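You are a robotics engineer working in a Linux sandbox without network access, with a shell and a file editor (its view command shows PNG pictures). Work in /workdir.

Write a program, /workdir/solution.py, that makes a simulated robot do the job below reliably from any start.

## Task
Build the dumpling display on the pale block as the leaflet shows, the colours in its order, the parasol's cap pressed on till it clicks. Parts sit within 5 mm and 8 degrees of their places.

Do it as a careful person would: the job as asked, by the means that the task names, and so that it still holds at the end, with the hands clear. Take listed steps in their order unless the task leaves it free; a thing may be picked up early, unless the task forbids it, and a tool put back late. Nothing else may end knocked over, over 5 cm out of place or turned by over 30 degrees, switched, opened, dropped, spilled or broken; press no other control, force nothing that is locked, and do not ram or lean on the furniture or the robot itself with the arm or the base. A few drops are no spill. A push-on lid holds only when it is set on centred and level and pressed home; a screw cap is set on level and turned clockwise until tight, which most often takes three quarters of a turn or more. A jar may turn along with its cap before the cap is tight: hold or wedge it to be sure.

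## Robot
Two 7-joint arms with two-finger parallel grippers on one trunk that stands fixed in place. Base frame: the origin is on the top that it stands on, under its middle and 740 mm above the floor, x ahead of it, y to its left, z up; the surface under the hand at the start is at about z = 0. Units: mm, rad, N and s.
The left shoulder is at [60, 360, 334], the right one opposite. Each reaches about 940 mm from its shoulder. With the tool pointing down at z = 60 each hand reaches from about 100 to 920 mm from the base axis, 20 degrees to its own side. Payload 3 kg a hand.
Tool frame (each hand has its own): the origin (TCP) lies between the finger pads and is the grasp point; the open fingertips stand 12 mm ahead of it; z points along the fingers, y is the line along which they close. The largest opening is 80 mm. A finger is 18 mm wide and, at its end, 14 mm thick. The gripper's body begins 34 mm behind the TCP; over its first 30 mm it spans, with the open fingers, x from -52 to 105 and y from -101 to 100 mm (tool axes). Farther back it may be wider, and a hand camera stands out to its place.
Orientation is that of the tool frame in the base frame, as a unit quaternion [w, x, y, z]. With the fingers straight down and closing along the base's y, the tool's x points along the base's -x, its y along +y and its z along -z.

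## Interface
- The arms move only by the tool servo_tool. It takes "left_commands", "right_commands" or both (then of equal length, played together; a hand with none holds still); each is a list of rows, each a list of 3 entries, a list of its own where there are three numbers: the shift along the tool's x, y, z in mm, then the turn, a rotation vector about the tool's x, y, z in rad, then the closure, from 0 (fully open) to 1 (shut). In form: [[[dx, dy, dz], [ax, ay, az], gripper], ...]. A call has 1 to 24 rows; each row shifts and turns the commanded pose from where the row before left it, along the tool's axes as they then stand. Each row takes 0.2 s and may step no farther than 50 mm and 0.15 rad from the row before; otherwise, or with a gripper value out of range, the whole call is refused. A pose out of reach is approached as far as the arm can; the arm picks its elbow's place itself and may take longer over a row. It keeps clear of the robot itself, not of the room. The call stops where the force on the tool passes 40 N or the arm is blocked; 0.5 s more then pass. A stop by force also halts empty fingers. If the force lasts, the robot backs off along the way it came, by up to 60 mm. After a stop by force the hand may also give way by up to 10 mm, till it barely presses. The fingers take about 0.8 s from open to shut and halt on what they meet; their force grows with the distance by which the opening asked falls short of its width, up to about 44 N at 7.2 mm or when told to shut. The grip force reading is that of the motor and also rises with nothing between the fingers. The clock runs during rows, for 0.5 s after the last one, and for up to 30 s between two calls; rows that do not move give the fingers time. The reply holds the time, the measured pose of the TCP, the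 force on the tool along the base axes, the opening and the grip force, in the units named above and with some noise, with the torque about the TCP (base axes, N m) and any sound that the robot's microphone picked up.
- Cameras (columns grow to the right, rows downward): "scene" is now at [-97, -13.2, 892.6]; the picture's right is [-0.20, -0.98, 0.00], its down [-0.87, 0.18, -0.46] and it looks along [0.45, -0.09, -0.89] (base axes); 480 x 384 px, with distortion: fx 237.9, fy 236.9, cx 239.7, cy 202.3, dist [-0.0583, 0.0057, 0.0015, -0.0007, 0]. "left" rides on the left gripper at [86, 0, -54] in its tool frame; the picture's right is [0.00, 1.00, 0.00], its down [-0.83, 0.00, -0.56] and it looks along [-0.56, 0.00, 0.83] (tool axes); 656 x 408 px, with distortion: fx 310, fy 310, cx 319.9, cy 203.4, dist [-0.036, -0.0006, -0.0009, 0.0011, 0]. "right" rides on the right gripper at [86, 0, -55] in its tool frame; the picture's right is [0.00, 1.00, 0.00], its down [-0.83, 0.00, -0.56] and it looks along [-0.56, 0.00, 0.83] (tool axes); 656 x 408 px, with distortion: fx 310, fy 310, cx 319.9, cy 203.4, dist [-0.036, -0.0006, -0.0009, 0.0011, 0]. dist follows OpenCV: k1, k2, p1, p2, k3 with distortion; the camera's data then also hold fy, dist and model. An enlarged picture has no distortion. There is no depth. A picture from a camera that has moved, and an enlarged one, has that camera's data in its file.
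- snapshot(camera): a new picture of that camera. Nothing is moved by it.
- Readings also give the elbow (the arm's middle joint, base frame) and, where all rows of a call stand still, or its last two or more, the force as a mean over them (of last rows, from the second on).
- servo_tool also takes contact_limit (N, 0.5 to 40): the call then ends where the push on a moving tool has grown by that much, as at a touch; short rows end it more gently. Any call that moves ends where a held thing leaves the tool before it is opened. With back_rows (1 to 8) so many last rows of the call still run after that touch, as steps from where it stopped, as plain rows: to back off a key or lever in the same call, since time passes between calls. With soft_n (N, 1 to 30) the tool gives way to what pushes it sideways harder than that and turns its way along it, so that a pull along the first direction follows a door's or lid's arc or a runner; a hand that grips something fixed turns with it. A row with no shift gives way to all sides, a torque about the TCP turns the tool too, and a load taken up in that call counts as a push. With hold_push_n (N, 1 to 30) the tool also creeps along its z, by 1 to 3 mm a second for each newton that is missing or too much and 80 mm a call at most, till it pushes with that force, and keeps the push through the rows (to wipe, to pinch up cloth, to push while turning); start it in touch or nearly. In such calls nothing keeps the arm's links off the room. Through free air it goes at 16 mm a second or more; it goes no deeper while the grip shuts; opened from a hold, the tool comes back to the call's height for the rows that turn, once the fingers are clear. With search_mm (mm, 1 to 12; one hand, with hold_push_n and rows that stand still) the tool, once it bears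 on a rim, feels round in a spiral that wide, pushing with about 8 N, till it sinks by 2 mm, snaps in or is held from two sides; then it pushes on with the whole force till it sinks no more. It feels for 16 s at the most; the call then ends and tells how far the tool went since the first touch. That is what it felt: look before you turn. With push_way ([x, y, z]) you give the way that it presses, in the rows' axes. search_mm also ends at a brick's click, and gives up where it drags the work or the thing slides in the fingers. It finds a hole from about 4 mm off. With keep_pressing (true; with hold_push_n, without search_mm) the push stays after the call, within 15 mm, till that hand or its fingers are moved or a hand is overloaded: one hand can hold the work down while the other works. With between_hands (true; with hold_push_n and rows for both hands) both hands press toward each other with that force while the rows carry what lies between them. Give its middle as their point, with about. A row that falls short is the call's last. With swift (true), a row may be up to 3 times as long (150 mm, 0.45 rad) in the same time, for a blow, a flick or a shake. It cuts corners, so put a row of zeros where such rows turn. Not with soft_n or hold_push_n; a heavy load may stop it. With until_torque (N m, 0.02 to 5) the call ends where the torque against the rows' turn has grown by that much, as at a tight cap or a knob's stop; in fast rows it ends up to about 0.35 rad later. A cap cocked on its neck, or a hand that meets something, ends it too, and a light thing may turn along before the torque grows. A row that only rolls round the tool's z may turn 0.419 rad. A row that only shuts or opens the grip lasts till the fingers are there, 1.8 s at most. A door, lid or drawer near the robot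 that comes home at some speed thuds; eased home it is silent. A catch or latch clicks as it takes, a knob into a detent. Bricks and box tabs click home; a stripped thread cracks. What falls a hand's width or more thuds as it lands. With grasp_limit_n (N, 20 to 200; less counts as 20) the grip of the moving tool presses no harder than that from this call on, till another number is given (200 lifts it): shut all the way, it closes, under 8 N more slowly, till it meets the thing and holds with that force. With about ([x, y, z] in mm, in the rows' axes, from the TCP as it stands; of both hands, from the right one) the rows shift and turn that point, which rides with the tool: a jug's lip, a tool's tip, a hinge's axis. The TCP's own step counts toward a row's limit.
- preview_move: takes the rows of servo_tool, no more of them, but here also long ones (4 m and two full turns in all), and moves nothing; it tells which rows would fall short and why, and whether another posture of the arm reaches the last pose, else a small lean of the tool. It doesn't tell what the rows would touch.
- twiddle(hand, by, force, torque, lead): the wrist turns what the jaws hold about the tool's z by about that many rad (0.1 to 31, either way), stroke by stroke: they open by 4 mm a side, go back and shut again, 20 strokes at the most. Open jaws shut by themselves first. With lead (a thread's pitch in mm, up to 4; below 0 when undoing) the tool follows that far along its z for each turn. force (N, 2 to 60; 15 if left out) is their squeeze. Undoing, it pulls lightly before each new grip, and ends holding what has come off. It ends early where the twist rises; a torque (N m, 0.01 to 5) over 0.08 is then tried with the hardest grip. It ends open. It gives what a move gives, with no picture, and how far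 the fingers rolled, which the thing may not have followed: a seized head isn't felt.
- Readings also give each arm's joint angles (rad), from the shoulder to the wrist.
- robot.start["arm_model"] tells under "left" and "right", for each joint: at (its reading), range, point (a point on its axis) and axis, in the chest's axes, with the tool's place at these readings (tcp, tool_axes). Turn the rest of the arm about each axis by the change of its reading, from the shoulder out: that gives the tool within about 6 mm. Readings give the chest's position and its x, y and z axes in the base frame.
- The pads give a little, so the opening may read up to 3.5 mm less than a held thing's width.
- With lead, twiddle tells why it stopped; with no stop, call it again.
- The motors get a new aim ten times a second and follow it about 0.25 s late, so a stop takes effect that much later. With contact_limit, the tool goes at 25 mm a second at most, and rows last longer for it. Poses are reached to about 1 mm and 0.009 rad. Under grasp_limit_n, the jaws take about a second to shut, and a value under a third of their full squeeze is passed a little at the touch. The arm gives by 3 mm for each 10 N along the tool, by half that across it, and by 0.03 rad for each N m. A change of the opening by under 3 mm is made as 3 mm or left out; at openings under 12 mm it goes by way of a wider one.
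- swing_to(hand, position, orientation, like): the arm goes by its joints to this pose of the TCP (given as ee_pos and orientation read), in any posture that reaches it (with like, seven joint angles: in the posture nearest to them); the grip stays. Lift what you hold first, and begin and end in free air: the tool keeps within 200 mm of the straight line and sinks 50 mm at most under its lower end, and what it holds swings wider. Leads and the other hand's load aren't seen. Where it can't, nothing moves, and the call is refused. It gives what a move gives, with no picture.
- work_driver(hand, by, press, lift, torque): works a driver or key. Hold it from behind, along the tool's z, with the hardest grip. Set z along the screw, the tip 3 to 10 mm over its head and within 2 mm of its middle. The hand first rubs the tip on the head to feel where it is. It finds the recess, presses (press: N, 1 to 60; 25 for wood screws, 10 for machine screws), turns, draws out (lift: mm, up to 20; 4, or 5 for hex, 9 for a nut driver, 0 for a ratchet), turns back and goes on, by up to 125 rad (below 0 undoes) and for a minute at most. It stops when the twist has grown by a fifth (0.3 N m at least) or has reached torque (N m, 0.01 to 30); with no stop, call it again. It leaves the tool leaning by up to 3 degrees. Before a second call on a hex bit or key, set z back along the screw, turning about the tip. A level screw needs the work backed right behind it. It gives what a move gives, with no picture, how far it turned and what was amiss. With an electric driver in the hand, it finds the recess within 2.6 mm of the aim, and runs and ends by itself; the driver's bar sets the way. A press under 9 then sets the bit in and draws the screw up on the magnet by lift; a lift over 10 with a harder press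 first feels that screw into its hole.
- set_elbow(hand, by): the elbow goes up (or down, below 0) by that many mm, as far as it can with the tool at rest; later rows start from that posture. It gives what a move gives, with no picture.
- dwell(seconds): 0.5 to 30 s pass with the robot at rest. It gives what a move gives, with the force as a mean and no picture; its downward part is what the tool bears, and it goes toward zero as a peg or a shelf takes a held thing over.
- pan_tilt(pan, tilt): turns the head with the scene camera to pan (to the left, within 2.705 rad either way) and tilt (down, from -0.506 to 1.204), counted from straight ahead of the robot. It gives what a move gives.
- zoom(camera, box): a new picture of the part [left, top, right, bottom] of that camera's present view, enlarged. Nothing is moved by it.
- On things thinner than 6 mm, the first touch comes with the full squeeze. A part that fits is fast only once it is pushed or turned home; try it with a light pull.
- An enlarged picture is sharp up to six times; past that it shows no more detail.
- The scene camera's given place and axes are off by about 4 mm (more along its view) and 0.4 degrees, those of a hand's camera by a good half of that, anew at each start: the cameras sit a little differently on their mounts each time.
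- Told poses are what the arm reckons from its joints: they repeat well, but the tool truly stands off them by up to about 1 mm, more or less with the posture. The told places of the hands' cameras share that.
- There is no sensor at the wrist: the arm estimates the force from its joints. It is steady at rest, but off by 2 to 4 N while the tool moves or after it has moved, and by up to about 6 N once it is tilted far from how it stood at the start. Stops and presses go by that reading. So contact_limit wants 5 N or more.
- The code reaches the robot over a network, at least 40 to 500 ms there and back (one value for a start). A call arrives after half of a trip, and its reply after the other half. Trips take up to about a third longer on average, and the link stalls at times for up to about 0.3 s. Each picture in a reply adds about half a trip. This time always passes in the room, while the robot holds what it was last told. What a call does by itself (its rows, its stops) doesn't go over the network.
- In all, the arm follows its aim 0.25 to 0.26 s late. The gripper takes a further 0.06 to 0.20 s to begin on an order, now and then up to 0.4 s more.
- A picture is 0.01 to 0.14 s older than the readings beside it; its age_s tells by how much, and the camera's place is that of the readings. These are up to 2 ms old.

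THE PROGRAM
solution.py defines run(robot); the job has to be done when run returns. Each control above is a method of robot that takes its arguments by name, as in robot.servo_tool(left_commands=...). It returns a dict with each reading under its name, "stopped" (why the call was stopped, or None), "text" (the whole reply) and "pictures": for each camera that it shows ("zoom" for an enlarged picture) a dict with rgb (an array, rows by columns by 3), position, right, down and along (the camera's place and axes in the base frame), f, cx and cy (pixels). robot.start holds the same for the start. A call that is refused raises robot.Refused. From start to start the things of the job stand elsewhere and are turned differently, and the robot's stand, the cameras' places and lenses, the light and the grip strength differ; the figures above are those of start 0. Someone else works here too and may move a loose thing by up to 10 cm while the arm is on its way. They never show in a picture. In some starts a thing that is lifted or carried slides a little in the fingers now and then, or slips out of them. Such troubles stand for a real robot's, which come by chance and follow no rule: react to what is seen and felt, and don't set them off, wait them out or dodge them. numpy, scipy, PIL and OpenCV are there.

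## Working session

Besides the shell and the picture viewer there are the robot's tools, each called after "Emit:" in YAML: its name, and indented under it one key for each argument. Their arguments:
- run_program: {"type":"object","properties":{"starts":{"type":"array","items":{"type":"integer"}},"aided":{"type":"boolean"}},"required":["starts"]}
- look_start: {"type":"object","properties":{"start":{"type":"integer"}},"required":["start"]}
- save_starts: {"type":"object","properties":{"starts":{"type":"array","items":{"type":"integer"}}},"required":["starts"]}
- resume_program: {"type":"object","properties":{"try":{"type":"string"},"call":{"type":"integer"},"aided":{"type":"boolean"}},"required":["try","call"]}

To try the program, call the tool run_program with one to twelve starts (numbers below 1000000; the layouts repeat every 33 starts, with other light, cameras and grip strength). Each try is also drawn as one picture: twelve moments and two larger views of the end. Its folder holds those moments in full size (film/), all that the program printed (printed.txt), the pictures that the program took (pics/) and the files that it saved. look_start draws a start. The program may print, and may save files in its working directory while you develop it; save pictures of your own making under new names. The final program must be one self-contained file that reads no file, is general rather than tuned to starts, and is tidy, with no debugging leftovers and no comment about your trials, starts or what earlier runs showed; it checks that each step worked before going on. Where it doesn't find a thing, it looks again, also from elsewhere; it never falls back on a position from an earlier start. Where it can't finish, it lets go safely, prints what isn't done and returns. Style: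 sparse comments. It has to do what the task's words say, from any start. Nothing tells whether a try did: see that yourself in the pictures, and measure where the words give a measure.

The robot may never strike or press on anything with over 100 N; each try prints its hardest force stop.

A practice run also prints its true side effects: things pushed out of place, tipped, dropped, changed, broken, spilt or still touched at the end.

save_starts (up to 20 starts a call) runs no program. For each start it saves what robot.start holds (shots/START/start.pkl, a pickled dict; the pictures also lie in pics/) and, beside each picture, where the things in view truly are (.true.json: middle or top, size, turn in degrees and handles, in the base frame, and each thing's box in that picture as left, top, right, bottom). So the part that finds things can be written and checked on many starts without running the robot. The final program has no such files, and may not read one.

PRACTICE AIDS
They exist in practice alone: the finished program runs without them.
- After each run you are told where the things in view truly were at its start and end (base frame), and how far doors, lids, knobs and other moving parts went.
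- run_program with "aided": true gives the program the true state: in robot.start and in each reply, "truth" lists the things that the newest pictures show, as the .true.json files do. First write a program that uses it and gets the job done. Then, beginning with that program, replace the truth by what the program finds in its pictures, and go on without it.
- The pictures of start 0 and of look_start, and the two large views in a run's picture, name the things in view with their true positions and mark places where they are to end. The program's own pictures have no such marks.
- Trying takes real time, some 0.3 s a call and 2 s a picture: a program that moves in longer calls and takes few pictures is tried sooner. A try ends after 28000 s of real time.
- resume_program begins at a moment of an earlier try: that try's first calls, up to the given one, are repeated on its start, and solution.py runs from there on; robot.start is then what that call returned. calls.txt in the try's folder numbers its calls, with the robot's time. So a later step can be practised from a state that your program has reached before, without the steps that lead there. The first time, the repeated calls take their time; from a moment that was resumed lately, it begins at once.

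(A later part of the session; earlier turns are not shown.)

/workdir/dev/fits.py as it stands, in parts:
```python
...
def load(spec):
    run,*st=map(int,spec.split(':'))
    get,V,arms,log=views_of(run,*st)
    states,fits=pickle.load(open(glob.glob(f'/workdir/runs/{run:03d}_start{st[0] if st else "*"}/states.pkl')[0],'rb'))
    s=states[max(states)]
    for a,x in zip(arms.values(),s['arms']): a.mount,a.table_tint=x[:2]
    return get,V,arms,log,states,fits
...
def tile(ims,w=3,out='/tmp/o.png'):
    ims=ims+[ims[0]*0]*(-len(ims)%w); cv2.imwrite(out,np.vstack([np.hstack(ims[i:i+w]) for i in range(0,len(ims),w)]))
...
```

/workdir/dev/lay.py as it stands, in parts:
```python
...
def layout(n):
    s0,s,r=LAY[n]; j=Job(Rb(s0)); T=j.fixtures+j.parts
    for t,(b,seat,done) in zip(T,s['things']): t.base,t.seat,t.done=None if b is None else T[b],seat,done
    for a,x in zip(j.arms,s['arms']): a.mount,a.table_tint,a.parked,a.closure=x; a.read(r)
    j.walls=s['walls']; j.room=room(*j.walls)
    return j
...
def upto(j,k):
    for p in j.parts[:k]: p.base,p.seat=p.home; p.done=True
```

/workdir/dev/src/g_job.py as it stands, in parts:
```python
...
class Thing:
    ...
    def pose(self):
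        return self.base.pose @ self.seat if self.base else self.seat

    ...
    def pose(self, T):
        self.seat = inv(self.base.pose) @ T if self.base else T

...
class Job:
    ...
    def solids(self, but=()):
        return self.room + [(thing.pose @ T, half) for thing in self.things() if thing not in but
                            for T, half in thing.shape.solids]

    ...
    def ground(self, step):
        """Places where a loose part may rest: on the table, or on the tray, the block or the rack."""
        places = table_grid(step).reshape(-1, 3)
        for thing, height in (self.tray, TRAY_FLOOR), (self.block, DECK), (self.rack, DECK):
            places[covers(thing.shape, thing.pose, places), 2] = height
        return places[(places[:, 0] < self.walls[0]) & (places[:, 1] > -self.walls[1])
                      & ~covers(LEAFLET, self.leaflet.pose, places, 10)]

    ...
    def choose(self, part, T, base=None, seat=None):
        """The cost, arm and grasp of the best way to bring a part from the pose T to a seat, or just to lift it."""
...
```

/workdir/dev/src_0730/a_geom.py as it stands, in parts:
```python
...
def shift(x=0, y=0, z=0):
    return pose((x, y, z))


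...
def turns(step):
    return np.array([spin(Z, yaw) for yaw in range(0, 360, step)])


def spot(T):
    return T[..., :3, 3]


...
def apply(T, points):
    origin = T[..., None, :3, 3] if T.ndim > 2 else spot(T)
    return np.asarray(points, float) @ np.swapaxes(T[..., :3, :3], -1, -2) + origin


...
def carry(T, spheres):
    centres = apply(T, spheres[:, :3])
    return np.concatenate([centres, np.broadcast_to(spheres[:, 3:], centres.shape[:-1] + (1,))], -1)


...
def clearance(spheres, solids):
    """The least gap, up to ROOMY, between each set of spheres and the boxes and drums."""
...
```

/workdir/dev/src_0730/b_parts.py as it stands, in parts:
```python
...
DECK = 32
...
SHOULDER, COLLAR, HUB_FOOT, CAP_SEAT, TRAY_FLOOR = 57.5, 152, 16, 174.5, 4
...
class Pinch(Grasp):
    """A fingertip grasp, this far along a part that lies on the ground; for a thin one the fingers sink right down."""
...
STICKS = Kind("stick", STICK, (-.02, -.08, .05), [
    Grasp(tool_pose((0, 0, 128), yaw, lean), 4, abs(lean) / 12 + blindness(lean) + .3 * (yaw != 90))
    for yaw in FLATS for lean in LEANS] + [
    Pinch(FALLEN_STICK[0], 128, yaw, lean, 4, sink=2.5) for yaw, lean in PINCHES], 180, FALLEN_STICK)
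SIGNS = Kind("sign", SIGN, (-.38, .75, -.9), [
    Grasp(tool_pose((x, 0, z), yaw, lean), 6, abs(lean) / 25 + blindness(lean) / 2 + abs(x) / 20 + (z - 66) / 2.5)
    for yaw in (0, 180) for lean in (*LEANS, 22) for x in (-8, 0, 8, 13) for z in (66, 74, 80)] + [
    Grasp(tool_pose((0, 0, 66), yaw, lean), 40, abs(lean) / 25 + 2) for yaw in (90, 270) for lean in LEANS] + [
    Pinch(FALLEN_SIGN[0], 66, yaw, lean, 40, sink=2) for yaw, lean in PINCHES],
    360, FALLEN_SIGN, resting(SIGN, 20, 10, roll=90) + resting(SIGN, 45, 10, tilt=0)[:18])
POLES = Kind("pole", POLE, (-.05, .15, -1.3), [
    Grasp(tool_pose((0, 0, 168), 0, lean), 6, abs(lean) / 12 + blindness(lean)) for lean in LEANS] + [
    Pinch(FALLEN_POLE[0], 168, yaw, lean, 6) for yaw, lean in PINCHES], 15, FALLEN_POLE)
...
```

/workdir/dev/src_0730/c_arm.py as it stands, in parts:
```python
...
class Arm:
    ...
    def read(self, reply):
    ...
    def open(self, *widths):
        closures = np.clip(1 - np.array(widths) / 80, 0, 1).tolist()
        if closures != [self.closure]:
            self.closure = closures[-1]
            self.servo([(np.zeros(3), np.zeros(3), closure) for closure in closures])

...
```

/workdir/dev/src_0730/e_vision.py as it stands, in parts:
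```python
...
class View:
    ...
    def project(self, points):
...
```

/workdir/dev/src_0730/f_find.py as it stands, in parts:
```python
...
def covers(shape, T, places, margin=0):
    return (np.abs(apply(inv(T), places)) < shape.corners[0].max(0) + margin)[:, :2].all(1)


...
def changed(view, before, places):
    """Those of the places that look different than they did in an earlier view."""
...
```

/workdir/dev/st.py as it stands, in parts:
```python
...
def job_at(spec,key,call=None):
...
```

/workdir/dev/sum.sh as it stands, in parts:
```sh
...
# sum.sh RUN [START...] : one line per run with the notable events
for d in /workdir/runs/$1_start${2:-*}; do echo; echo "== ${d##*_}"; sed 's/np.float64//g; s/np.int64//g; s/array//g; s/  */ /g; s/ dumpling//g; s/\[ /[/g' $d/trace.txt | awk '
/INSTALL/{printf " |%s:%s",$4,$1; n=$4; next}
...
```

View /tmp/o.png

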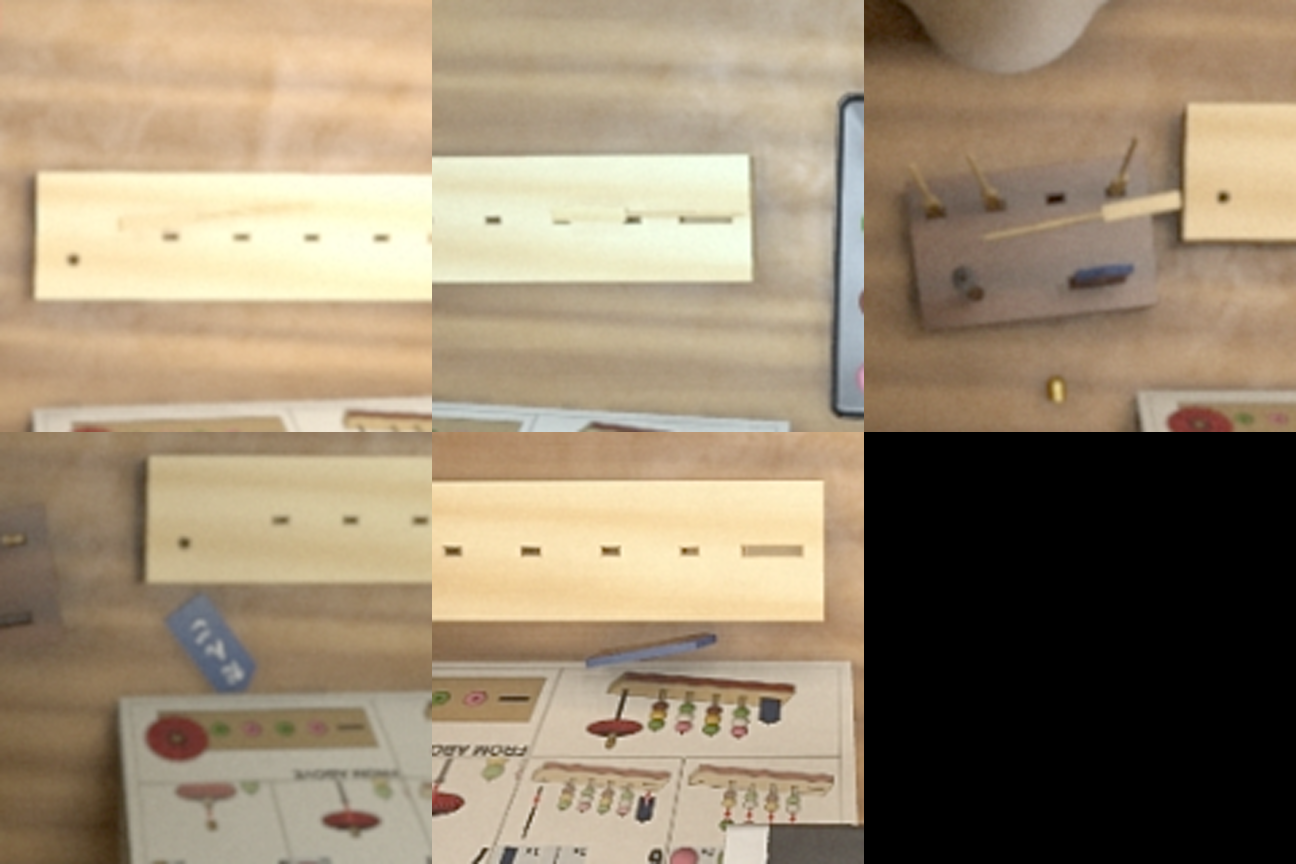

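```bash
cd /workdir; cat dev/fall.py dev/fall.sh dev/fplan.py dev/fplan.sh dev/lay.py | cut -c1-260
```

```text
import sys; sys.path.insert(0,'/workdir')
from dev.fits import *
class Emu:
    def __init__(s,start,log):
        s.start=start; s.snap={}; s.tiles={'left':[],'right':[]}; s.calls=0
        for n,k,r,t in log:
            if isinstance(r,str): continue
            for c,p in r['pictures'].items():
                p=dict(p,rgb=cv2.imdecode(p['rgb'],1))
                if n=='snapshot': s.snap[c]=p
                if n=='zoom': s.tiles[k['camera']].append((k['box'],p))
    def snapshot(s,camera): return dict(pictures={camera:s.snap[camera]})
    def zoom(s,camera,box):
        s.calls+=1; b=s.snap[camera]; k=656/(box[2]-box[0]); ax=lambda p:np.array([p['right'],p['down'],p['along']]); K=lambda p:np.array([[p['f'],0,p['cx']],[0,p.get('fy',p['f']),p['cy']],[0,0,1]])
        p={key:b[key] for key in('position','right','down','along')}; p.update(f=b['f']*k,cx=(b['cx']-box[0])*k,cy=(b['cy']-box[1])*k)
        out=np.zeros((408,656,3),np.uint8)
        for _,t in [(0,b)]+s.tiles[camera][-9:]:
            H=K(p)@ax(p)@ax(t).T@inv(K(t)); m=np.zeros(t['rgb'].shape[:2],np.uint8); m[2:-2,2:-2]=1
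            m=cv2.warpPerspective(m,H,(656,408),flags=cv2.INTER_NEAREST)>0; out[m]=cv2.warpPerspective(t['rgb'],H,(656,408),flags=cv2.INTER_CUBIC)[m]
        return dict(pictures=dict(zoom=dict(p,rgb=out)))
def fallen(st,run=36):
    d=f'/workdir/runs/{run:03d}_start{st}'; s0,log=pickle.load(open(d+'/log.pkl','rb')); s,n=pickle.load(open(d+'/state.pkl','rb'))
    j=Job(Emu(s0,log[n:])); T=j.fixtures+j.parts
    for t,(b,seat,done) in zip(T,s['things']): t.base,t.seat,t.done=None if b is None else T[b],seat,done
    r=[l[2] for l in log if isinstance(l[2],dict) and 'left_ee_pos' in l[2]][-1]
    for a,x in zip(j.arms,s['arms']): a.mount,a.table_tint,a.parked,a.closure=x; a.read(r)
    j.first_views={}
    for nm,k,x,_ in log[:n]:
        if nm=='snapshot' and k['camera']!='scene' and abs(x['pictures'][k['camera']]['position'][2]-685)<15:
            a=j.arms[k['camera']=='right']; p=x['pictures'][a.side]; j.first_views[a]=View(dict(p,rgb=cv2.imdecode(p['rgb'],1)),a)
    j.walls=s['walls']; j.room=room(*j.walls); truth={}
    for l in log[n:]:
        for t in l[2].get('truth',[]) if isinstance(l[2],dict) else []:
            if any(w in t['name'] for w in('stick','sign','pole')): truth[t['name'].split()[-1],round(t['centre'][0]/2),round(t['centre'][1]/2)]=t
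    return j,list(truth.values())
if __name__=='__main__':
  for st in map(int,sys.argv[1:]):
    j,truth=fallen(st); views=[j.look(a) for a in j.arms]; out=f'{st}:'; sup={}; _i=Job.inspect_long
    def ins(j,a,p,ps):
        v=_i(j,a,p,ps); sup[v[1].tobytes()]=v[0]; return v
    j.inspect_long=lambda *a:ins(j,*a)
    for ps in (j.parts[:4],[j.parts[16]],[j.pole]):
        t0=time.time(); c0=j.robot.calls; j.find_loose(views,ps); tr=[t for t in truth if ps[0].name in t['name']]; out+=f'\n  {ps[0].name} {time.time()-t0:.0f}s {j.robot.calls-c0}z'
        if not tr and ps[0].seat is not None: out+=f' {spot(ps[0].pose).round()} up {ps[0].pose[2,2]:.2f} s{sup[ps[0].pose.tobytes()]:.2f}'
        for t in tr:
            c=np.array(t['centre']); got=[p for p in ps if p.seat is not None]
            p=min(got,key=lambda p:norm(apply(p.pose,Z*p.shape.length/2)-c),default=None)
            out+=f' | {c.round()}'+(f' err {(apply(p.pose,Z*p.shape.length/2)-c).round(1)} up {p.pose[2,2]:.2f} s{sup[p.pose.tobytes()]:.2f}' if p else ' none')
    print(out,flush=True); pickle.dump([p.seat for p in j.parts],open(f'/tmp/fall{st}.pkl','wb'))
export OMP_NUM_THREADS=1 OPENBLAS_NUM_THREADS=1; cd /workdir
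echo ${@:-1 3 8 14 23 29} | tr ' ' '\n' | xargs -P2 -I{} sh -c 'python3 - {} < dev/fall.py' | sed 's/  */ /g; s/\[ /[/g; s/\. / /g; s/\.\]/]/g'
import sys; sys.path.insert(0,'/workdir')
from dev.fall import *
from dev.lay import gname
def fake_move(j,p,base,seat):
    c,a,g=j.choose(p,p.pose,base,seat)
    j.out+=f" {base.name if base else 'table'}:{a.side[0].upper() if a else '-'}{gname(g) if a and not isinstance(g,Pinch) else 'p%.0f'%((g.bias-4)*20) if a else ''}:{c:.0f}"
    if not a: raise Hopeless('x')
    p.base,p.seat=base,seat; j.legs.clear()
Job.move=fake_move
def case(st,k):
    j,_=fallen(st); seats=pickle.load(open(f'/tmp/fall{st}.pkl','rb'))
    if seats[k] is None: return None,None
    n=2 if k<4 else k
    for i,p in enumerate(j.parts):
        if i<n: p.base,p.seat=p.home; p.done=True
        elif p.slot: p.base,p.seat=p.slot
    p=j.parts[n]; p.base,p.seat=None,seats[k]
    if k==16: p.turns=turns(180)
    return j,p
if __name__=='__main__':
  for st in map(int,sys.argv[1:]):
    out=''
    for k in (0,1,2,3,16,17):
        j,p=case(st,k)
        if not j: continue
        t0=time.time(); j.out=f'{st} {k} {p.name} {apply(p.pose,Z*p.shape.length/2).round()} {p.pose[:3,2].round(1)} lift {j.choose(p,p.pose)[0]:.0f} |'
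        try: j.install(p)
        except Hopeless: pass
        out+=f'{j.out} {time.time()-t0:.0f}s\n'
    print(out,end='',flush=True)
export OMP_NUM_THREADS=1 OPENBLAS_NUM_THREADS=1; cd /workdir
echo ${@:-1 3 8 14 23 29} | tr ' ' '\n' | xargs -P2 -I{} sh -c 'python3 - {} < dev/fplan.py' | sed 's/  */ /g; s/\[ /[/g; s/\. / /g; s/\.\]/]/g'
import sys; sys.path.insert(0,'/workdir')
from dev.fits import *
import time
LAY=pickle.load(open('/workdir/dev/layouts.pkl','rb'))
def layout(n):
    s0,s,r=LAY[n]; j=Job(Rb(s0)); T=j.fixtures+j.parts
    for t,(b,seat,done) in zip(T,s['things']): t.base,t.seat,t.done=None if b is None else T[b],seat,done
    for a,x in zip(j.arms,s['arms']): a.mount,a.table_tint,a.parked,a.closure=x; a.read(r)
    j.walls=s['walls']; j.room=room(*j.walls)
    return j
def gname(g): return (f'p{angle(g.tool[:3,2],-FALLEN_CAP[0][2,:3]):.0f}' + 'x'*g.askew + ('e' if g.width==20 else '') if isinstance(g,Pinch) else f'{np.degrees(np.arctan2(-g.tool[2,0],-g.tool[2,2])):.0f}'+('e' if g.width==40 else '')) if g else ''
def upto(j,k):
    for p in j.parts[:k]: p.base,p.seat=p.home; p.done=True
```

```bash
cd /workdir; python3 - <<'P'
import sys; sys.path.insert(0,'/workdir')
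from dev.st import *
ims=[]
for s,c in (99,58),(100,57):
    get,V,arms,log,states,fits=load(f'49:{s}'); j=job_at(f'49:{s}',min(states))
    k0=int([l for l in open(f'runs/049_start{s}/trace.txt') if 'SURVEY' in l][0].split()[0])
    for side in 'left','right':
        b=get([i for i in V if i>k0 and V[i][1]==side][0]); v=get([i for i in V if i>c and V[i][1]==side][0])
        P=changed(v,b,j.ground(2.5)); im=v.rgb[:,:,::-1].copy()//2
        u=v.project(P).round().astype(int); ok=((u>=0)&(u<v.size)).all(1); u=u[ok]; im[u[:,1],u[:,0]]=(0,255,0); ims.append(im)
        print(s,side,len(P),v.grain,(spot(v.tool)-spot(b.tool)).round(1))
tile(ims,2)
P
```

```text
99 left 3095 0.16972821950912476 [0. 0. 0.]
99 right 11884 0.11471904814243317 [ 0.   0.  -0.2]
100 left 276 0.16446012258529663 [0.  0.1 0. ]
100 right 5471 0.12668168544769287 [-0.4  0.1  0.2]
```

View /tmp/o.png

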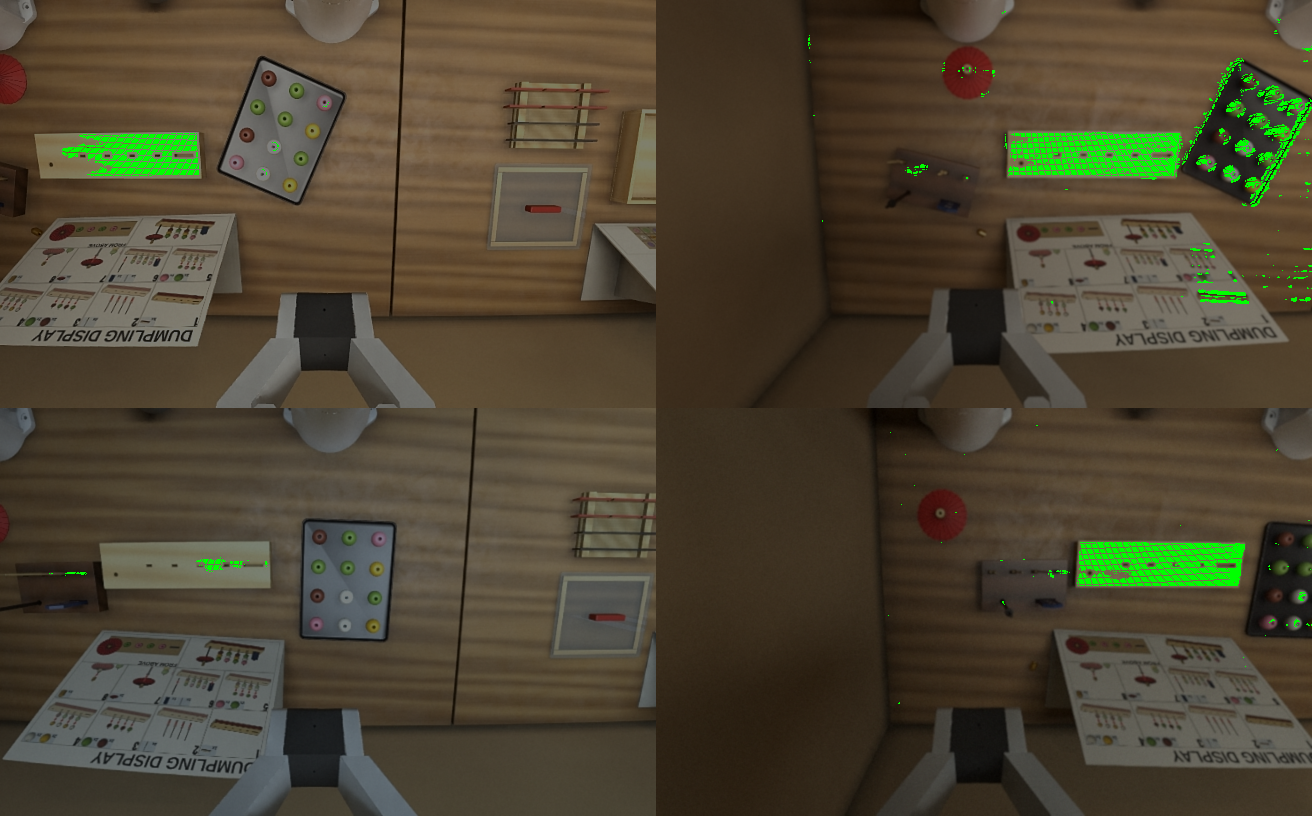

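```bash
cd /workdir; for r in 025_start13 032_start51 039_start44; do echo == $r; grep -n -A14 "slipped" runs/$r/trace.txt | grep -e slipped -e "found [sc][ia][gp]" -e take | sed 's/np.float64//g; s/array//g; s/  */ /g' | head -5; done; python3 - <<'P'
import glob,re,pickle,numpy as np
np.set_printoptions(precision=0,suppress=True)
for d in sorted(glob.glob('runs/04[56]_start*')):
    L=open(d+'/trace.txt').read().split('\n'); s,log=pickle.load(open(d+'/log.pkl','rb'))[:2]
    k=[int(l.split()[0]) for l in L if 'give sign' in l]
    if not k: continue
    k=k[0]; side='left' if 'left' in str(log[k-1][1].keys()) else 'right'; P=[log[k-1][2][side+'_ee_pos']]
    while log[k][0]=='swing_to':
        if isinstance(log[k][2],dict): P.append(log[k][2][side+'_ee_pos'])
        k+=1
    print(d[5:],side,*np.array(P))
import collections
n=collections.Counter()
for d in sorted(glob.glob('runs/0*_start*')):
    try: s,log=pickle.load(open(d+'/log.pkl','rb'))[:2]
    except: continue
    for i,l in enumerate(log):
        if isinstance(l[2],dict) and 'left the tool' in str(l[2].get('stopped')): print(d,i+1,l[0],end='; ')
P
```

```text
== 025_start13
286:331 518s !! give the sign slipped out
293-342 522s found sign None
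295-344 522s found cap (([ 277.5, -244.3, 8. ]), ([ 0.4, -0.9, 0. ]))
== 032_start51
93:131 237s !! give the sign slipped out
== 039_start44
337:429 753s !! give the cap slipped out
340-436 760s found cap (([ 529.8, -442.6, 0. ]), ([0., 0., 1.]))
343-440 760s found cap (([ 529.8, -442.6, 0. ]), ([0., 0., 1.]))
346-444 760s found cap (([ 529.8, -442.6, 0. ]), ([0., 0., 1.]))
349-448 760s found cap (([ 529.9, -442.6, 0. ]), ([0., 0., 1.]))
045_start34 right [ 437. -181.  146.] [397. 201. 188.] [359. 208. 132.]
045_start37 left [ 472. -278.  138.] [378. 164. 201.] [359. 157. 124.]
045_start39 left [ 380. -309.  137.] [479. 162. 323.] [359. 109. 124.]
045_start41 right [ 471. -378.  138.] [ 460. -154.  320.] [397.  50. 179.] [360.  58. 124.]
045_start47 left [ 398. -337.  137.] [378.  64. 200.] [359.  58. 123.]
045_start50 right [ 322. -210.  139.] [405.   6. 183.] [347. 199. 180.] [310. 207. 125.]
045_start88 right [ 475. -203.  146.] [396. 200. 188.] [359. 206. 132.]
046_start56 left [ 469. -381.  138.] [379.  62. 200.] [361.  57. 124.]
046_start57 right [ 462. -394.  139.] [ 561. -471.  318.] [ 581. -323.  305.] [ 555. -184.  348.] [384. -48. 580.] [361.  57. 125.]
046_start60 right [ 409. -194.  146.] [398. 199. 188.] [361. 206. 133.]
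046_start61 left [ 400. -276.  138.] [378. 163. 200.] [360. 156. 124.]
046_start62 right [ 398. -286.  141.] [428. 114. 221.] [360. 158. 175.] [360. 158. 126.]
046_start63 right [ 444. -228.  140.] [429. 165. 221.] [360. 208. 125.]
046_start64 left [ 441. -311.  139.] [ 434. -272.  216.] [329. 112. 200.] [311. 107. 124.]Traceback (most recent call last):
  File "<stdin>", line 18, in <module>
IndexError: string index out of range
```

```bash
cd /workdir; cat > dev/mc.py <<'P'
import sys; sys.path.insert(0,'/workdir')
from dev.lay import *
def sample(j,k,rng):
    p=j.parts[k]; a,b=spot(p.slot[0].pose@p.slot[1]) if p.slot else spot(p.pose),spot(p.place)
    for _ in range(300):
        c=(a+(b-a)*rng.uniform(.1,1)+rng.normal(size=3)*45+X*15*(k==16))*[1,1,0]
        for t,h in (j.tray,TRAY_FLOOR),(j.block,DECK),(j.rack,DECK):
            if covers(t.shape,t.pose,c[None])[0]: c[2]=h
        T=pose(c)@p.kind.rests[rng.integers(len(p.kind.rests))]
        dense=np.c_[np.vstack([np.linspace(x,y,12) for h in p.shape.corners for x,y in zip(h[:len(h)//2:max(1,len(h)//8)],h[len(h)//2::max(1,len(h)//8)])])]
        if clearance(carry(shift(z=1)@T,np.c_[dense,np.zeros(len(dense))])[None],j.solids([p]))[0]>0: return T
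def cases(n,count=4):
    rng=np.random.default_rng(n)
    for k in 2,16,17:
        for _ in range(count):
            j=layout(n); upto(j,k); p=j.parts[k]; T=sample(j,k,rng); p.base,p.seat=None,T
            if k==16: p.turns=turns(180)
            yield j,p
P
cat > /tmp/mc1.py <<'P'
import sys; sys.path.insert(0,'/workdir')
from dev.mc import *
def pin(rest,alongs,yaws,w,sink):
    out=[]
    for al in alongs:
        for yaw in yaws:
            for lean in (15,0,-15,-30,-45):
                s=np.radians(abs(yaw%180-90)); out.append(Pinch(rest,al,yaw,lean,w/np.cos(s)+18*np.tan(s),sink))
    return out
def tips(p,al):
    out=[]
    for yaw in range(0,360,15):
        for lean in (15,0,-15,-30,-45):
            g=Pinch(p.kind.rests[0],al,yaw,lean,0); g.opening=0; g.tool=inv(p.kind.rests[0])@shift(z=5)@p.kind.rests[0]@g.tool; out.append(g)
    return out
EXTRA={}
for n in map(int,sys.argv[1:]):
  for j,p in cases(n):
    K=p.kind; old=K.grasps; t0=time.time()
    al,w={STICKS:((15,45,75,100,128),8),SIGNS:((15,40,66),40),POLES:((15,55,95,135,168),8)}[K]
    if K not in EXTRA: EXTRA[K]=[old,pin(K.rests[0],al,(90,270),w,2),pin(K.rests[0],al,(60,120,240,300),w,2),sum([tips(p,a) for a in al[::2]],[])]
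    res=[]
    for gs in EXTRA[K]:
        K.grasps=gs; c=j.choose(p,p.pose)[0]; res.append(c)
        if np.isfinite(c): break
    K.grasps=old
    print(n,p.name,apply(p.pose,Z*p.shape.length/2).round(),p.pose[:2,2].round(1),'level',len(res)-1 if np.isfinite(res[-1]) else 9,round(res[-1]) if np.isfinite(res[-1]) else '',f'{time.time()-t0:.0f}s',flush=True)
P
export OMP_NUM_THREADS=1 OPENBLAS_NUM_THREADS=1; time (echo 0 2 5 7 10 13 16 19 22 25 28 31 | tr ' ' '\n' | timeout 550 xargs -P2 -I{} sh -c 'python3 - {} < /tmp/mc1.py' > /tmp/mc1.txt); for k in stick sign pole; do echo $k $(grep $k /tmp/mc1.txt | sed 's/.*level \([0-9]\).*/\1/' | sort | uniq -c | tr '\n' ';'); done; grep sign /tmp/mc1.txt | grep -v "level 0" | sed 's/  */ /g' | head -30
```

```text
stick 40 0; 7 1; 1 9;
sign 23 0; 7 1; 6 2; 10 3; 2 9;
pole 42 0; 5 1; 1 2;
2 sign [ 332. -135. 35.] [0.3 0.9] level 3 32 3s
2 sign [ 469. -186. 3.] [0.2 1. ] level 3 13 2s
0 sign [398. -94. 35.] [-0.5 0.9] level 3 25 3s
0 sign [385. 11. 35.] [ 0.8 -0.6] level 1 21 1s
2 sign [ 440. -143. 3.] [0. 1.] level 3 17 2s
2 sign [345. -57. 35.] [ 0.2 -1. ] level 9 3s
5 sign [400. -61. 3.] [-0.5 -0.9] level 2 15 1s
10 sign [378. 12. 35.] [ 0.8 -0.6] level 1 22 1s
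7 sign [386. 96. 35.] [ 1. -0.] level 9 3s
10 sign [ 379. -168. 35.] [0.9 0.5] level 3 15 2s
7 sign [322. 133. 35.] [-0.6 0.8] level 2 23 2s
10 sign [ 396. -188. 35.] [0. 1.] level 1 11 1s
13 sign [366. 77. 35.] [-0.9 -0.3] level 3 22 1s
16 sign [ 467. -119. 3.] [ 0. -1.] level 3 6 1s
16 sign [432. -72. 3.] [0. 1.] level 3 11 1s
16 sign [330. 10. 35.] [ 1. -0.2] level 1 10 1s
19 sign [ 401. -115. 35.] [0.6 0.8] level 1 10 1s
19 sign [325. 133. 35.] [ 0.6 -0.8] level 1 21 1s
22 sign [375. 166. 35.] [-0.9 -0.3] level 1 19 1s
22 sign [379. -14. 35.] [-0.5 0.9] level 2 18 1s
22 sign [479. -20. 3.] [-0.2 -1. ] level 2 19 1s
25 sign [ 381. -300. 3.] [ 1. -0.] level 2 17 1s
28 sign [466. 170. 3.] [0. 1.] level 3 6 1s
25 sign [382. -65. 35.] [ 0.2 -1. ] level 3 25 2s
25 sign [358. 19. 35.] [-0.9 -0.5] level 2 17 1s
real	0m47.462s
user	1m27.547s
sys	0m2.416s
```

```bash
cd /workdir; wc -l dev/src/*; cat dev/build.sh; cat dev/src/a_geom.py dev/src/b_parts.py
```

```text
  131 dev/src/a_geom.py
  181 dev/src/b_parts.py
  168 dev/src/c_arm.py
  142 dev/src/d_plan.py
  240 dev/src/e_vision.py
  156 dev/src/f_find.py
  750 dev/src/g_job.py
 1768 total
#!/bin/bash
# build.sh [final | FOLDER CALL]
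cd /workdir
if [ "$1" = final ]; then python3 -c "
import glob
open('solution.py','w').write('\n\n'.join(open(f).read().strip('\n')+'\n' for f in sorted(glob.glob('dev/src/[a-z]_*.py'))))"; exit; fi
cat dev/src/[a-z]_*.py dev/rec.py dev/tail.py > solution.py
if [ "$1" = survey ]; then sed -i "s/^SURVEY = False/SURVEY = True/" solution.py; elif [ -n "$1" ]; then sed -i "s/^RESUME = None/RESUME = ('$1', $2)/" solution.py; fi
python3 -m py_compile solution.py
"""Builds the dumpling display: sticks, dumplings, sign, pole, canopy and cap.

Lengths are in mm. Poses are 4 x 4 matrices in the base frame unless named otherwise.
"""
import contextlib
import functools
import itertools

import cv2
import numpy as np
from numpy.linalg import inv, norm
from scipy.sparse.csgraph import dijkstra
from scipy.spatial import ConvexHull
from scipy.spatial.distance import cdist
from scipy.spatial.transform import Rotation

X, Y, Z = np.eye(3)
HERE = np.eye(4)


class Trouble(Exception):
    """A step did not work."""


class Awkward(Trouble):
    """A step has to be planned anew, though all is where it is thought to be."""


class Hopeless(Exception):
    """The job cannot go on."""


# ---------------------------------------------------------------- geometry

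def unit(v):
    return v / np.maximum(norm(v, axis=-1, keepdims=True), 1e-9)


def pose(position=(0, 0, 0), rotvec=(0, 0, 0)):
    position, rotvec = np.broadcast_arrays(np.array(position, float), np.array(rotvec, float))
    T = np.zeros(position.shape[:-1] + (4, 4))
    T[..., :3, :3] = Rotation.from_rotvec(rotvec.copy()).as_matrix()
    T[..., :3, 3] = position
    T[..., 3, 3] = 1
    return T


def shift(x=0, y=0, z=0):
    return pose((x, y, z))


def spin(axis, degrees):
    return pose(rotvec=axis * np.radians(degrees))


def turns(step):
    return np.array([spin(Z, yaw) for yaw in range(0, 360, step)])


def spot(T):
    return T[..., :3, 3]


def rotvec_of(T):
    return Rotation.from_matrix(T[..., :3, :3]).as_rotvec()


def angle(a, b):
    return np.degrees(np.arccos(np.clip((unit(a) * unit(b)).sum(-1), -1, 1)))


def apply(T, points):
    origin = T[..., None, :3, 3] if T.ndim > 2 else spot(T)
    return np.asarray(points, float) @ np.swapaxes(T[..., :3, :3], -1, -2) + origin


def near(A, B, distance, degrees):
    return norm(spot(A) - spot(B)) < distance and norm(rotvec_of(inv(A) @ B)) < np.radians(degrees)


def blend(A, B, share):
    step = inv(A) @ B
    return A @ pose(np.multiply.outer(share, spot(step)), np.multiply.outer(share, rotvec_of(step)))


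def tool_pose(position, yaw=0, lean=0):
    """Fingers down, camera toward the robot; a lean above 0 lowers the camera."""
    return pose(position) @ spin(Z, yaw) @ spin(Y, 180 - lean)


def box(T, width, depth, low, high):
    return T @ shift(z=(low + high) / 2), np.array([width, depth, high - low]) / 2


def drum(T, radius, low, high):
    return T @ shift(z=(low + high) / 2), np.array([radius, (high - low) / 2])


def balls(low, high, radius):
    """Balls (x, y, z, radius) that fill a box."""
    axes = [np.linspace(a + radius, b - radius, int(np.ceil((b - a - 2 * radius) / (1.5 * radius))) + 1)
            for a, b in zip(low, high)]
    return np.array([[*centre, radius] for centre in itertools.product(*axes)])


def carry(T, spheres):
    centres = apply(T, spheres[:, :3])
    return np.concatenate([centres, np.broadcast_to(spheres[:, 3:], centres.shape[:-1] + (1,))], -1)


ROOMY = 30.0


def clearance(spheres, solids):
    """The least gap, up to ROOMY, between each set of spheres and the boxes and drums."""
    flat = spheres.reshape(-1, 4)
    centres, radii = flat[:, :3].T.copy(), flat[:, 3].copy()
    least = np.full(len(flat), ROOMY)
    poses = np.array([T for T, _ in solids])
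    extents = (np.abs(poses[:, :3, :3]) @ np.array([half[[0, -2, -1], None] for _, half in solids]))[..., 0] + ROOMY
    lows, highs = spot(poses) - extents, spot(poses) + extents
    for k in np.flatnonzero(((lows < (centres + radii).max(1)) & (highs > (centres - radii).min(1))).all(1)):
        T, half = solids[k]
        close = np.flatnonzero(centres[2] - radii < highs[k, 2])
        d = np.abs(T[:3, :3].T @ (centres[:, close] - T[:3, 3:]))
        if len(half) == 2:
            d = np.stack([np.hypot(d[0], d[1]), d[2]])
        d -= half[:, None]
        gap = np.sqrt((np.maximum(d, 0) ** 2).sum(0)) + np.minimum(d.max(0), 0) - radii[close]
        least[close] = np.minimum(least[close], gap)
    return least.reshape(spheres.shape[:-1]).min(-1)
# ---------------------------------------------------------------- the kit

def ring(radius, z, count=32):
    turn = np.linspace(0, 2 * np.pi, count, endpoint=False)
    return np.stack([radius * np.cos(turn), radius * np.sin(turn), np.full(count, z)], 1)


def rectangle(width, depth, z, x=0):
    return np.array([[-1, -1, 0], [1, -1, 0], [1, 1, 0], [-1, 1, 0]]) * [width / 2, depth / 2, 0] + [x, 0, z]


class Figure:
    """What there is to see of a thing: convex hulls, and flat marks with the way that they face."""

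    def __init__(self, hulls, marks):
        self.hulls, self.marks = hulls, marks
        self.planes = [np.unique(ConvexHull(hull).equations.round(5), axis=0) for hull in hulls]

    def hides(self, points, eye):
        hidden = np.zeros(len(points), bool)
        for planes in self.planes:
            out = points @ planes[:, :3].T + planes[:, 3] + .4
            rise = (eye - points) @ planes[:, :3].T + 1e-9
            hidden |= np.where(rise < 0, -out / rise, 0).max(1) < np.where(rise > 0, -out / rise, 1).min(1)
        return hidden


def group(*members):
    """Shapes at poses, seen as one figure."""
    return Figure([apply(T, hull) for shape, T in members for hull in shape.hulls],
                  [(apply(T, mark), T[:3, :3] @ facing) for shape, T in members for mark, facing in shape.marks])


class Shape(Figure):
    """Convex pieces along z, each a list of (half width, z) and a thickness, or None if round."""

    def __init__(self, *pieces, marks=(), silhouette=True, solids=None):
        self.pieces = pieces
        self.length = max(profile[-1][1] for profile, _ in pieces)
        self.reversal = shift(z=self.length) @ spin(Y, 180)
        self.corners = [np.vstack([ring(r, z) if depth is None else rectangle(2 * r, depth, z) for r, z in profile])
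                        for profile, depth in pieces]
        super().__init__(self.corners if silhouette else [], marks)
        self.solids = solids or [drum(HERE, r, low, high) if depth is None else box(HERE, 2 * r, depth, low, high)
                                 for r, depth, low, high in self.layers()]
        points = np.vstack([ring(r, low, int(r / 3) + 3) if depth is None else rectangle(2 * r, depth, low)
                            for r, depth, low, _ in self.layers(20)])
        self.spheres = np.c_[points, np.ones(len(points))]

    def layers(self, height=np.inf):
        for profile, depth in self.pieces:
            r, z = np.transpose(profile)
            cuts = np.linspace(z[0], z[-1], int(max(abs(r[-1] - r[0]) / 11, (z[-1] - z[0]) / height)) + 2)
            for low, high in zip(cuts, cuts[1:]):
                yield np.interp(np.linspace(low, high, 9), z, r).max(), depth, low, high


DECK = 32
STICK_SLOTS = [shift(x, 0, 10) for x in (-88, -33, 22, 77)]
SIGN_SLOT = shift(-144.4, 0, 18)
POLE_HOLE = shift(151, 18, 10)
RACK_STICKS = [shift(x, -30, 10) @ spin(X, 1.4) for x in (-65, -20, 25, 70)]
RACK_SIGN = shift(-45, 32.6, 18)
RACK_POLE = shift(47, 32.6, 10)
SHOULDER, COLLAR, HUB_FOOT, CAP_SEAT, TRAY_FLOOR = 57.5, 152, 16, 174.5, 4
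ROWS = [("green", "brown", "green", "brown"), ("white", "yellow", "white", "yellow"), ("pink", "green", "pink", "green")]

STICK = Shape(([(5.5, 0), (5.5, 58)], 4), ([(2, 58), (2, 143), (.8, 150)], None), marks=[(rectangle(11, 4, 58), Z)])
DUMPLING = Shape(([(15.9 * np.cos(t), 13.5 + 15.9 * np.sin(t)) for t in np.linspace(-1.014, 1.014, 11)], None),
                 marks=[(ring(4.4, 27), Z), (ring(4.4, 0), -Z)])
SIGN = Shape(([(20, 0), (20, 78), (.2, 90)], 6),
             marks=[(rectangle(0, 6, 78, 20 * side)[1:3], unit(X * side + Z / 2)) for side in (1, -1)])
POLE = Shape(([(3.9, 0), (3.9, 148)], None), ([(7.5, 148), (7.5, COLLAR)], None),
             ([(2.95, COLLAR), (2.95, 182.5), (1.6, 184)], None))
CANOPY = Shape(([(52, 0), (52.8, 1), (8, 20)], None), ([(8.3, 19), (8.3, 37), (7.3, 38)], None),
               marks=[(ring(3.5, 38), Z)])
CAP = Shape(([(8, 0), (8, 15), (4, 20)], None), marks=[(ring(4, 20), Z), (ring(4.4, 0), -Z)])
BLOCK = Shape(([(180, 0), (180, DECK)], 96), silhouette=False, marks=[(mark, Z) for mark in [
    rectangle(360, 96, DECK), rectangle(40.6, 6.6, DECK - 1.6, SIGN_SLOT[0, 3]), ring(4.3, DECK - 11.6) + spot(POLE_HOLE),
    *[rectangle(11.6, 4.6, DECK - 1.6, slot[0, 3]) for slot in STICK_SLOTS]]])
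RACK = Shape(([(90, 0), (90, DECK)], 110), silhouette=False, marks=[(mark, Z) for mark in [
    rectangle(180, 110, DECK), *[rectangle(14.8, 7.8, DECK) + spot(slot) * [1, 1, 0] for slot in RACK_STICKS]]])
TRAY = Shape(([(99, 0), (99, 12)], 262), marks=[(rectangle(198, 262, 10), Z)], silhouette=False, solids=[
    box(HERE, 198, 262, 0, TRAY_FLOOR), *[box(shift(x), 9, 262, 0, 12) for x in (-94.5, 94.5)],
    *[box(shift(0, y), 198, 9, 0, 12) for y in (-126.5, 126.5)]])
PAGE = np.array([[-96.5, -210, 0], [-96.5, 210, 0], [45, 210, 265], [45, -210, 265]])
LEAFLET = Shape(([(97, 0), (97, 1)], 420), marks=[(PAGE, unit(Z - 2 * X))], silhouette=False, solids=[
    box(shift(-96.5) @ spin(Y, 28.1), 6, 424, 0, 303), box(shift(96) @ spin(Y, -11), 6, 424, 0, 272)])
FIXTURES = {"block": BLOCK, "leaflet": LEAFLET, "tray": TRAY, "rack": RACK}


class Grasp:
    """A tool pose in a part's frame, the width between the pads, and how much it is to be avoided."""
    sink, askew = 0, False

    def __init__(self, tool, width, bias):
        self.tool, self.width, self.bias = tool, width, bias
        self.opening = width + (20 if width < 10 else 12)

    def withdrawn(self, goal, distance):
        return shift(z=distance) @ goal


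class Pinch(Grasp):
    """A fingertip grasp, this far along a part that lies on the ground; for a thin one the fingers sink right down."""

    def __init__(self, rest, along, yaw, lean, width, sink=0):
        foot = inv(rest) @ pose(apply(rest, Z * along) * [1, 1, 0])
        tool = tool_pose((-7 * np.sin(np.radians(lean)), 0, max(reach(lean), heel(lean)) + 2), 0, lean)
        super().__init__(foot @ spin(Z, yaw) @ tool, width, 4 + abs(lean) / 20 + 7 * (yaw % 90 > 0))
        self.sink, self.askew = sink, yaw % 90 > 0

    def withdrawn(self, goal, distance):
        return goal @ shift(z=-distance)


class Kind:
    """A sort of part: its tint against the table's, its grasps, and the turn that leaves it as it is.

    It can be laid down in its rests; after a fall it may also be found in the odd ones.
    """

    def __init__(self, name, shape, tint, grasps, turn, rests, odd_rests=()):
        self.name, self.shape, self.tint, self.grasps = name, shape, tint, grasps
        self.turns, self.rests, self.odd_rests = turns(turn), rests, odd_rests


def resting(shape, height, step, tilt=90, roll=0):
    """Poses on level ground, with the middle at this height, turned in steps."""
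    return list(shift(z=height) @ turns(step) @ spin(X, tilt) @ spin(Z, roll) @ shift(z=-shape.length / 2))


def reach(lean):
    """How far the fingertips' lowest corner lies below the TCP."""
    return 12 * np.cos(np.radians(lean)) + 9 * abs(np.sin(np.radians(lean)))


def heel(lean):
    """How far the gripper's body reaches below the TCP, on the side away from the camera."""
    return -52.3 * np.sin(np.radians(lean)) - 45.4 * np.cos(np.radians(lean))


def blindness(lean):
    """Leant this far, the fingers hide a thin part's foot from the hand camera."""
    return 14 * (lean < -30)


LEANS = [0, *[side * lean for lean in (15, 30, 45, 60, 75, 90) for side in (1, -1)]]
FLATS = np.arange(0, 180, 22.5)  # gripped between two flats of its shaft, a stick twists
PINCHES = list(itertools.product((90, 270), (15, 0, -15, -30, -40, -50)))
FALLEN_STICK, FALLEN_SIGN, FALLEN_CAP = resting(STICK, 2, 6), resting(SIGN, 3, 10), resting(CAP, 8, 30)
FALLEN_POLE = resting(POLE, 6.1, 6, tilt=88.6)
STICKS = Kind("stick", STICK, (-.02, -.08, .05), [
    Grasp(tool_pose((0, 0, 128), yaw, lean), 4, abs(lean) / 12 + blindness(lean) + .3 * (yaw != 90))
    for yaw in FLATS for lean in LEANS] + [
    Pinch(FALLEN_STICK[0], 128, yaw, lean, 4, sink=2.5) for yaw, lean in PINCHES], 180, FALLEN_STICK)
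SIGNS = Kind("sign", SIGN, (-.38, .75, -.9), [
    Grasp(tool_pose((x, 0, z), yaw, lean), 6, abs(lean) / 25 + blindness(lean) / 2 + abs(x) / 20 + (z - 66) / 2.5)
    for yaw in (0, 180) for lean in (*LEANS, 22) for x in (-8, 0, 8, 13) for z in (66, 74, 80)] + [
    Grasp(tool_pose((0, 0, 66), yaw, lean), 40, abs(lean) / 25 + 2) for yaw in (90, 270) for lean in LEANS] + [
    Pinch(FALLEN_SIGN[0], 66, yaw, lean, 40, sink=2) for yaw, lean in PINCHES],
    360, FALLEN_SIGN, resting(SIGN, 20, 10, roll=90) + resting(SIGN, 45, 10, tilt=0)[:18])
POLES = Kind("pole", POLE, (-.05, .15, -1.3), [
    Grasp(tool_pose((0, 0, 168), 0, lean), 6, abs(lean) / 12 + blindness(lean)) for lean in LEANS] + [
    Pinch(FALLEN_POLE[0], 168, yaw, lean, 6) for yaw, lean in PINCHES], 15, FALLEN_POLE)
CANOPIES = Kind("canopy", CANOPY, (.95, .16, -.8), [
    Grasp(tool_pose((0, 0, 21.5 + reach(lean)), 0, lean), 16.6, abs(lean) / 12) for lean in LEANS[:7]], 15, [HERE])
CAPS = Kind("cap", CAP, (.13, -.65, -.45), [
    Grasp(tool_pose((0, 0, 2 + reach(lean)), 0, lean), 16, abs(lean) / 90) for lean in LEANS[:7]] + [
    Grasp(tool_pose((np.sign(lean) * (6 - reach(90 - abs(lean))), 0, 14), 0, lean), 16, abs(lean) / 90)
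    for lean in LEANS[5:]] + [
    Pinch(FALLEN_CAP[0], 10, yaw, lean, (16, 18, 21, 22, 22, 22, 20)[abs(yaw % 180 - 90) // 15])
    for yaw in range(0, 360, 15) for lean in (22, 0, -15, -30, -40, -50, -54)], 15, FALLEN_CAP, [HERE])
DUMPLINGS = {colour: Kind(colour + " dumpling", DUMPLING, tint, [
    Grasp(tool_pose((0, 0, 13.5), 0, lean) @ shift(z=-back), 31, abs(lean) / 12 + back / 8)
    for lean in LEANS for back in (4, 7.5)] + [
    Grasp(tool_pose((0, 0, 13.5), yaw, lean) @ shift(z=-7.5), 31, 12)
    for yaw in (0, 5, 10) for lean in (22, 30, -37, -45, -52)],
    15, [HERE], [rest for tilt in (41, 61, 80) for rest in resting(DUMPLING, 15.6, 20, tilt)])
    for colour, tint in [("green", (-.44, -.35, .28)), ("brown", (.24, .13, -.45)), ("white", (-.23, .3, .57)),
                         ("yellow", (-.08, -.65, .38)), ("pink", (.15, .43, .15))]}
```

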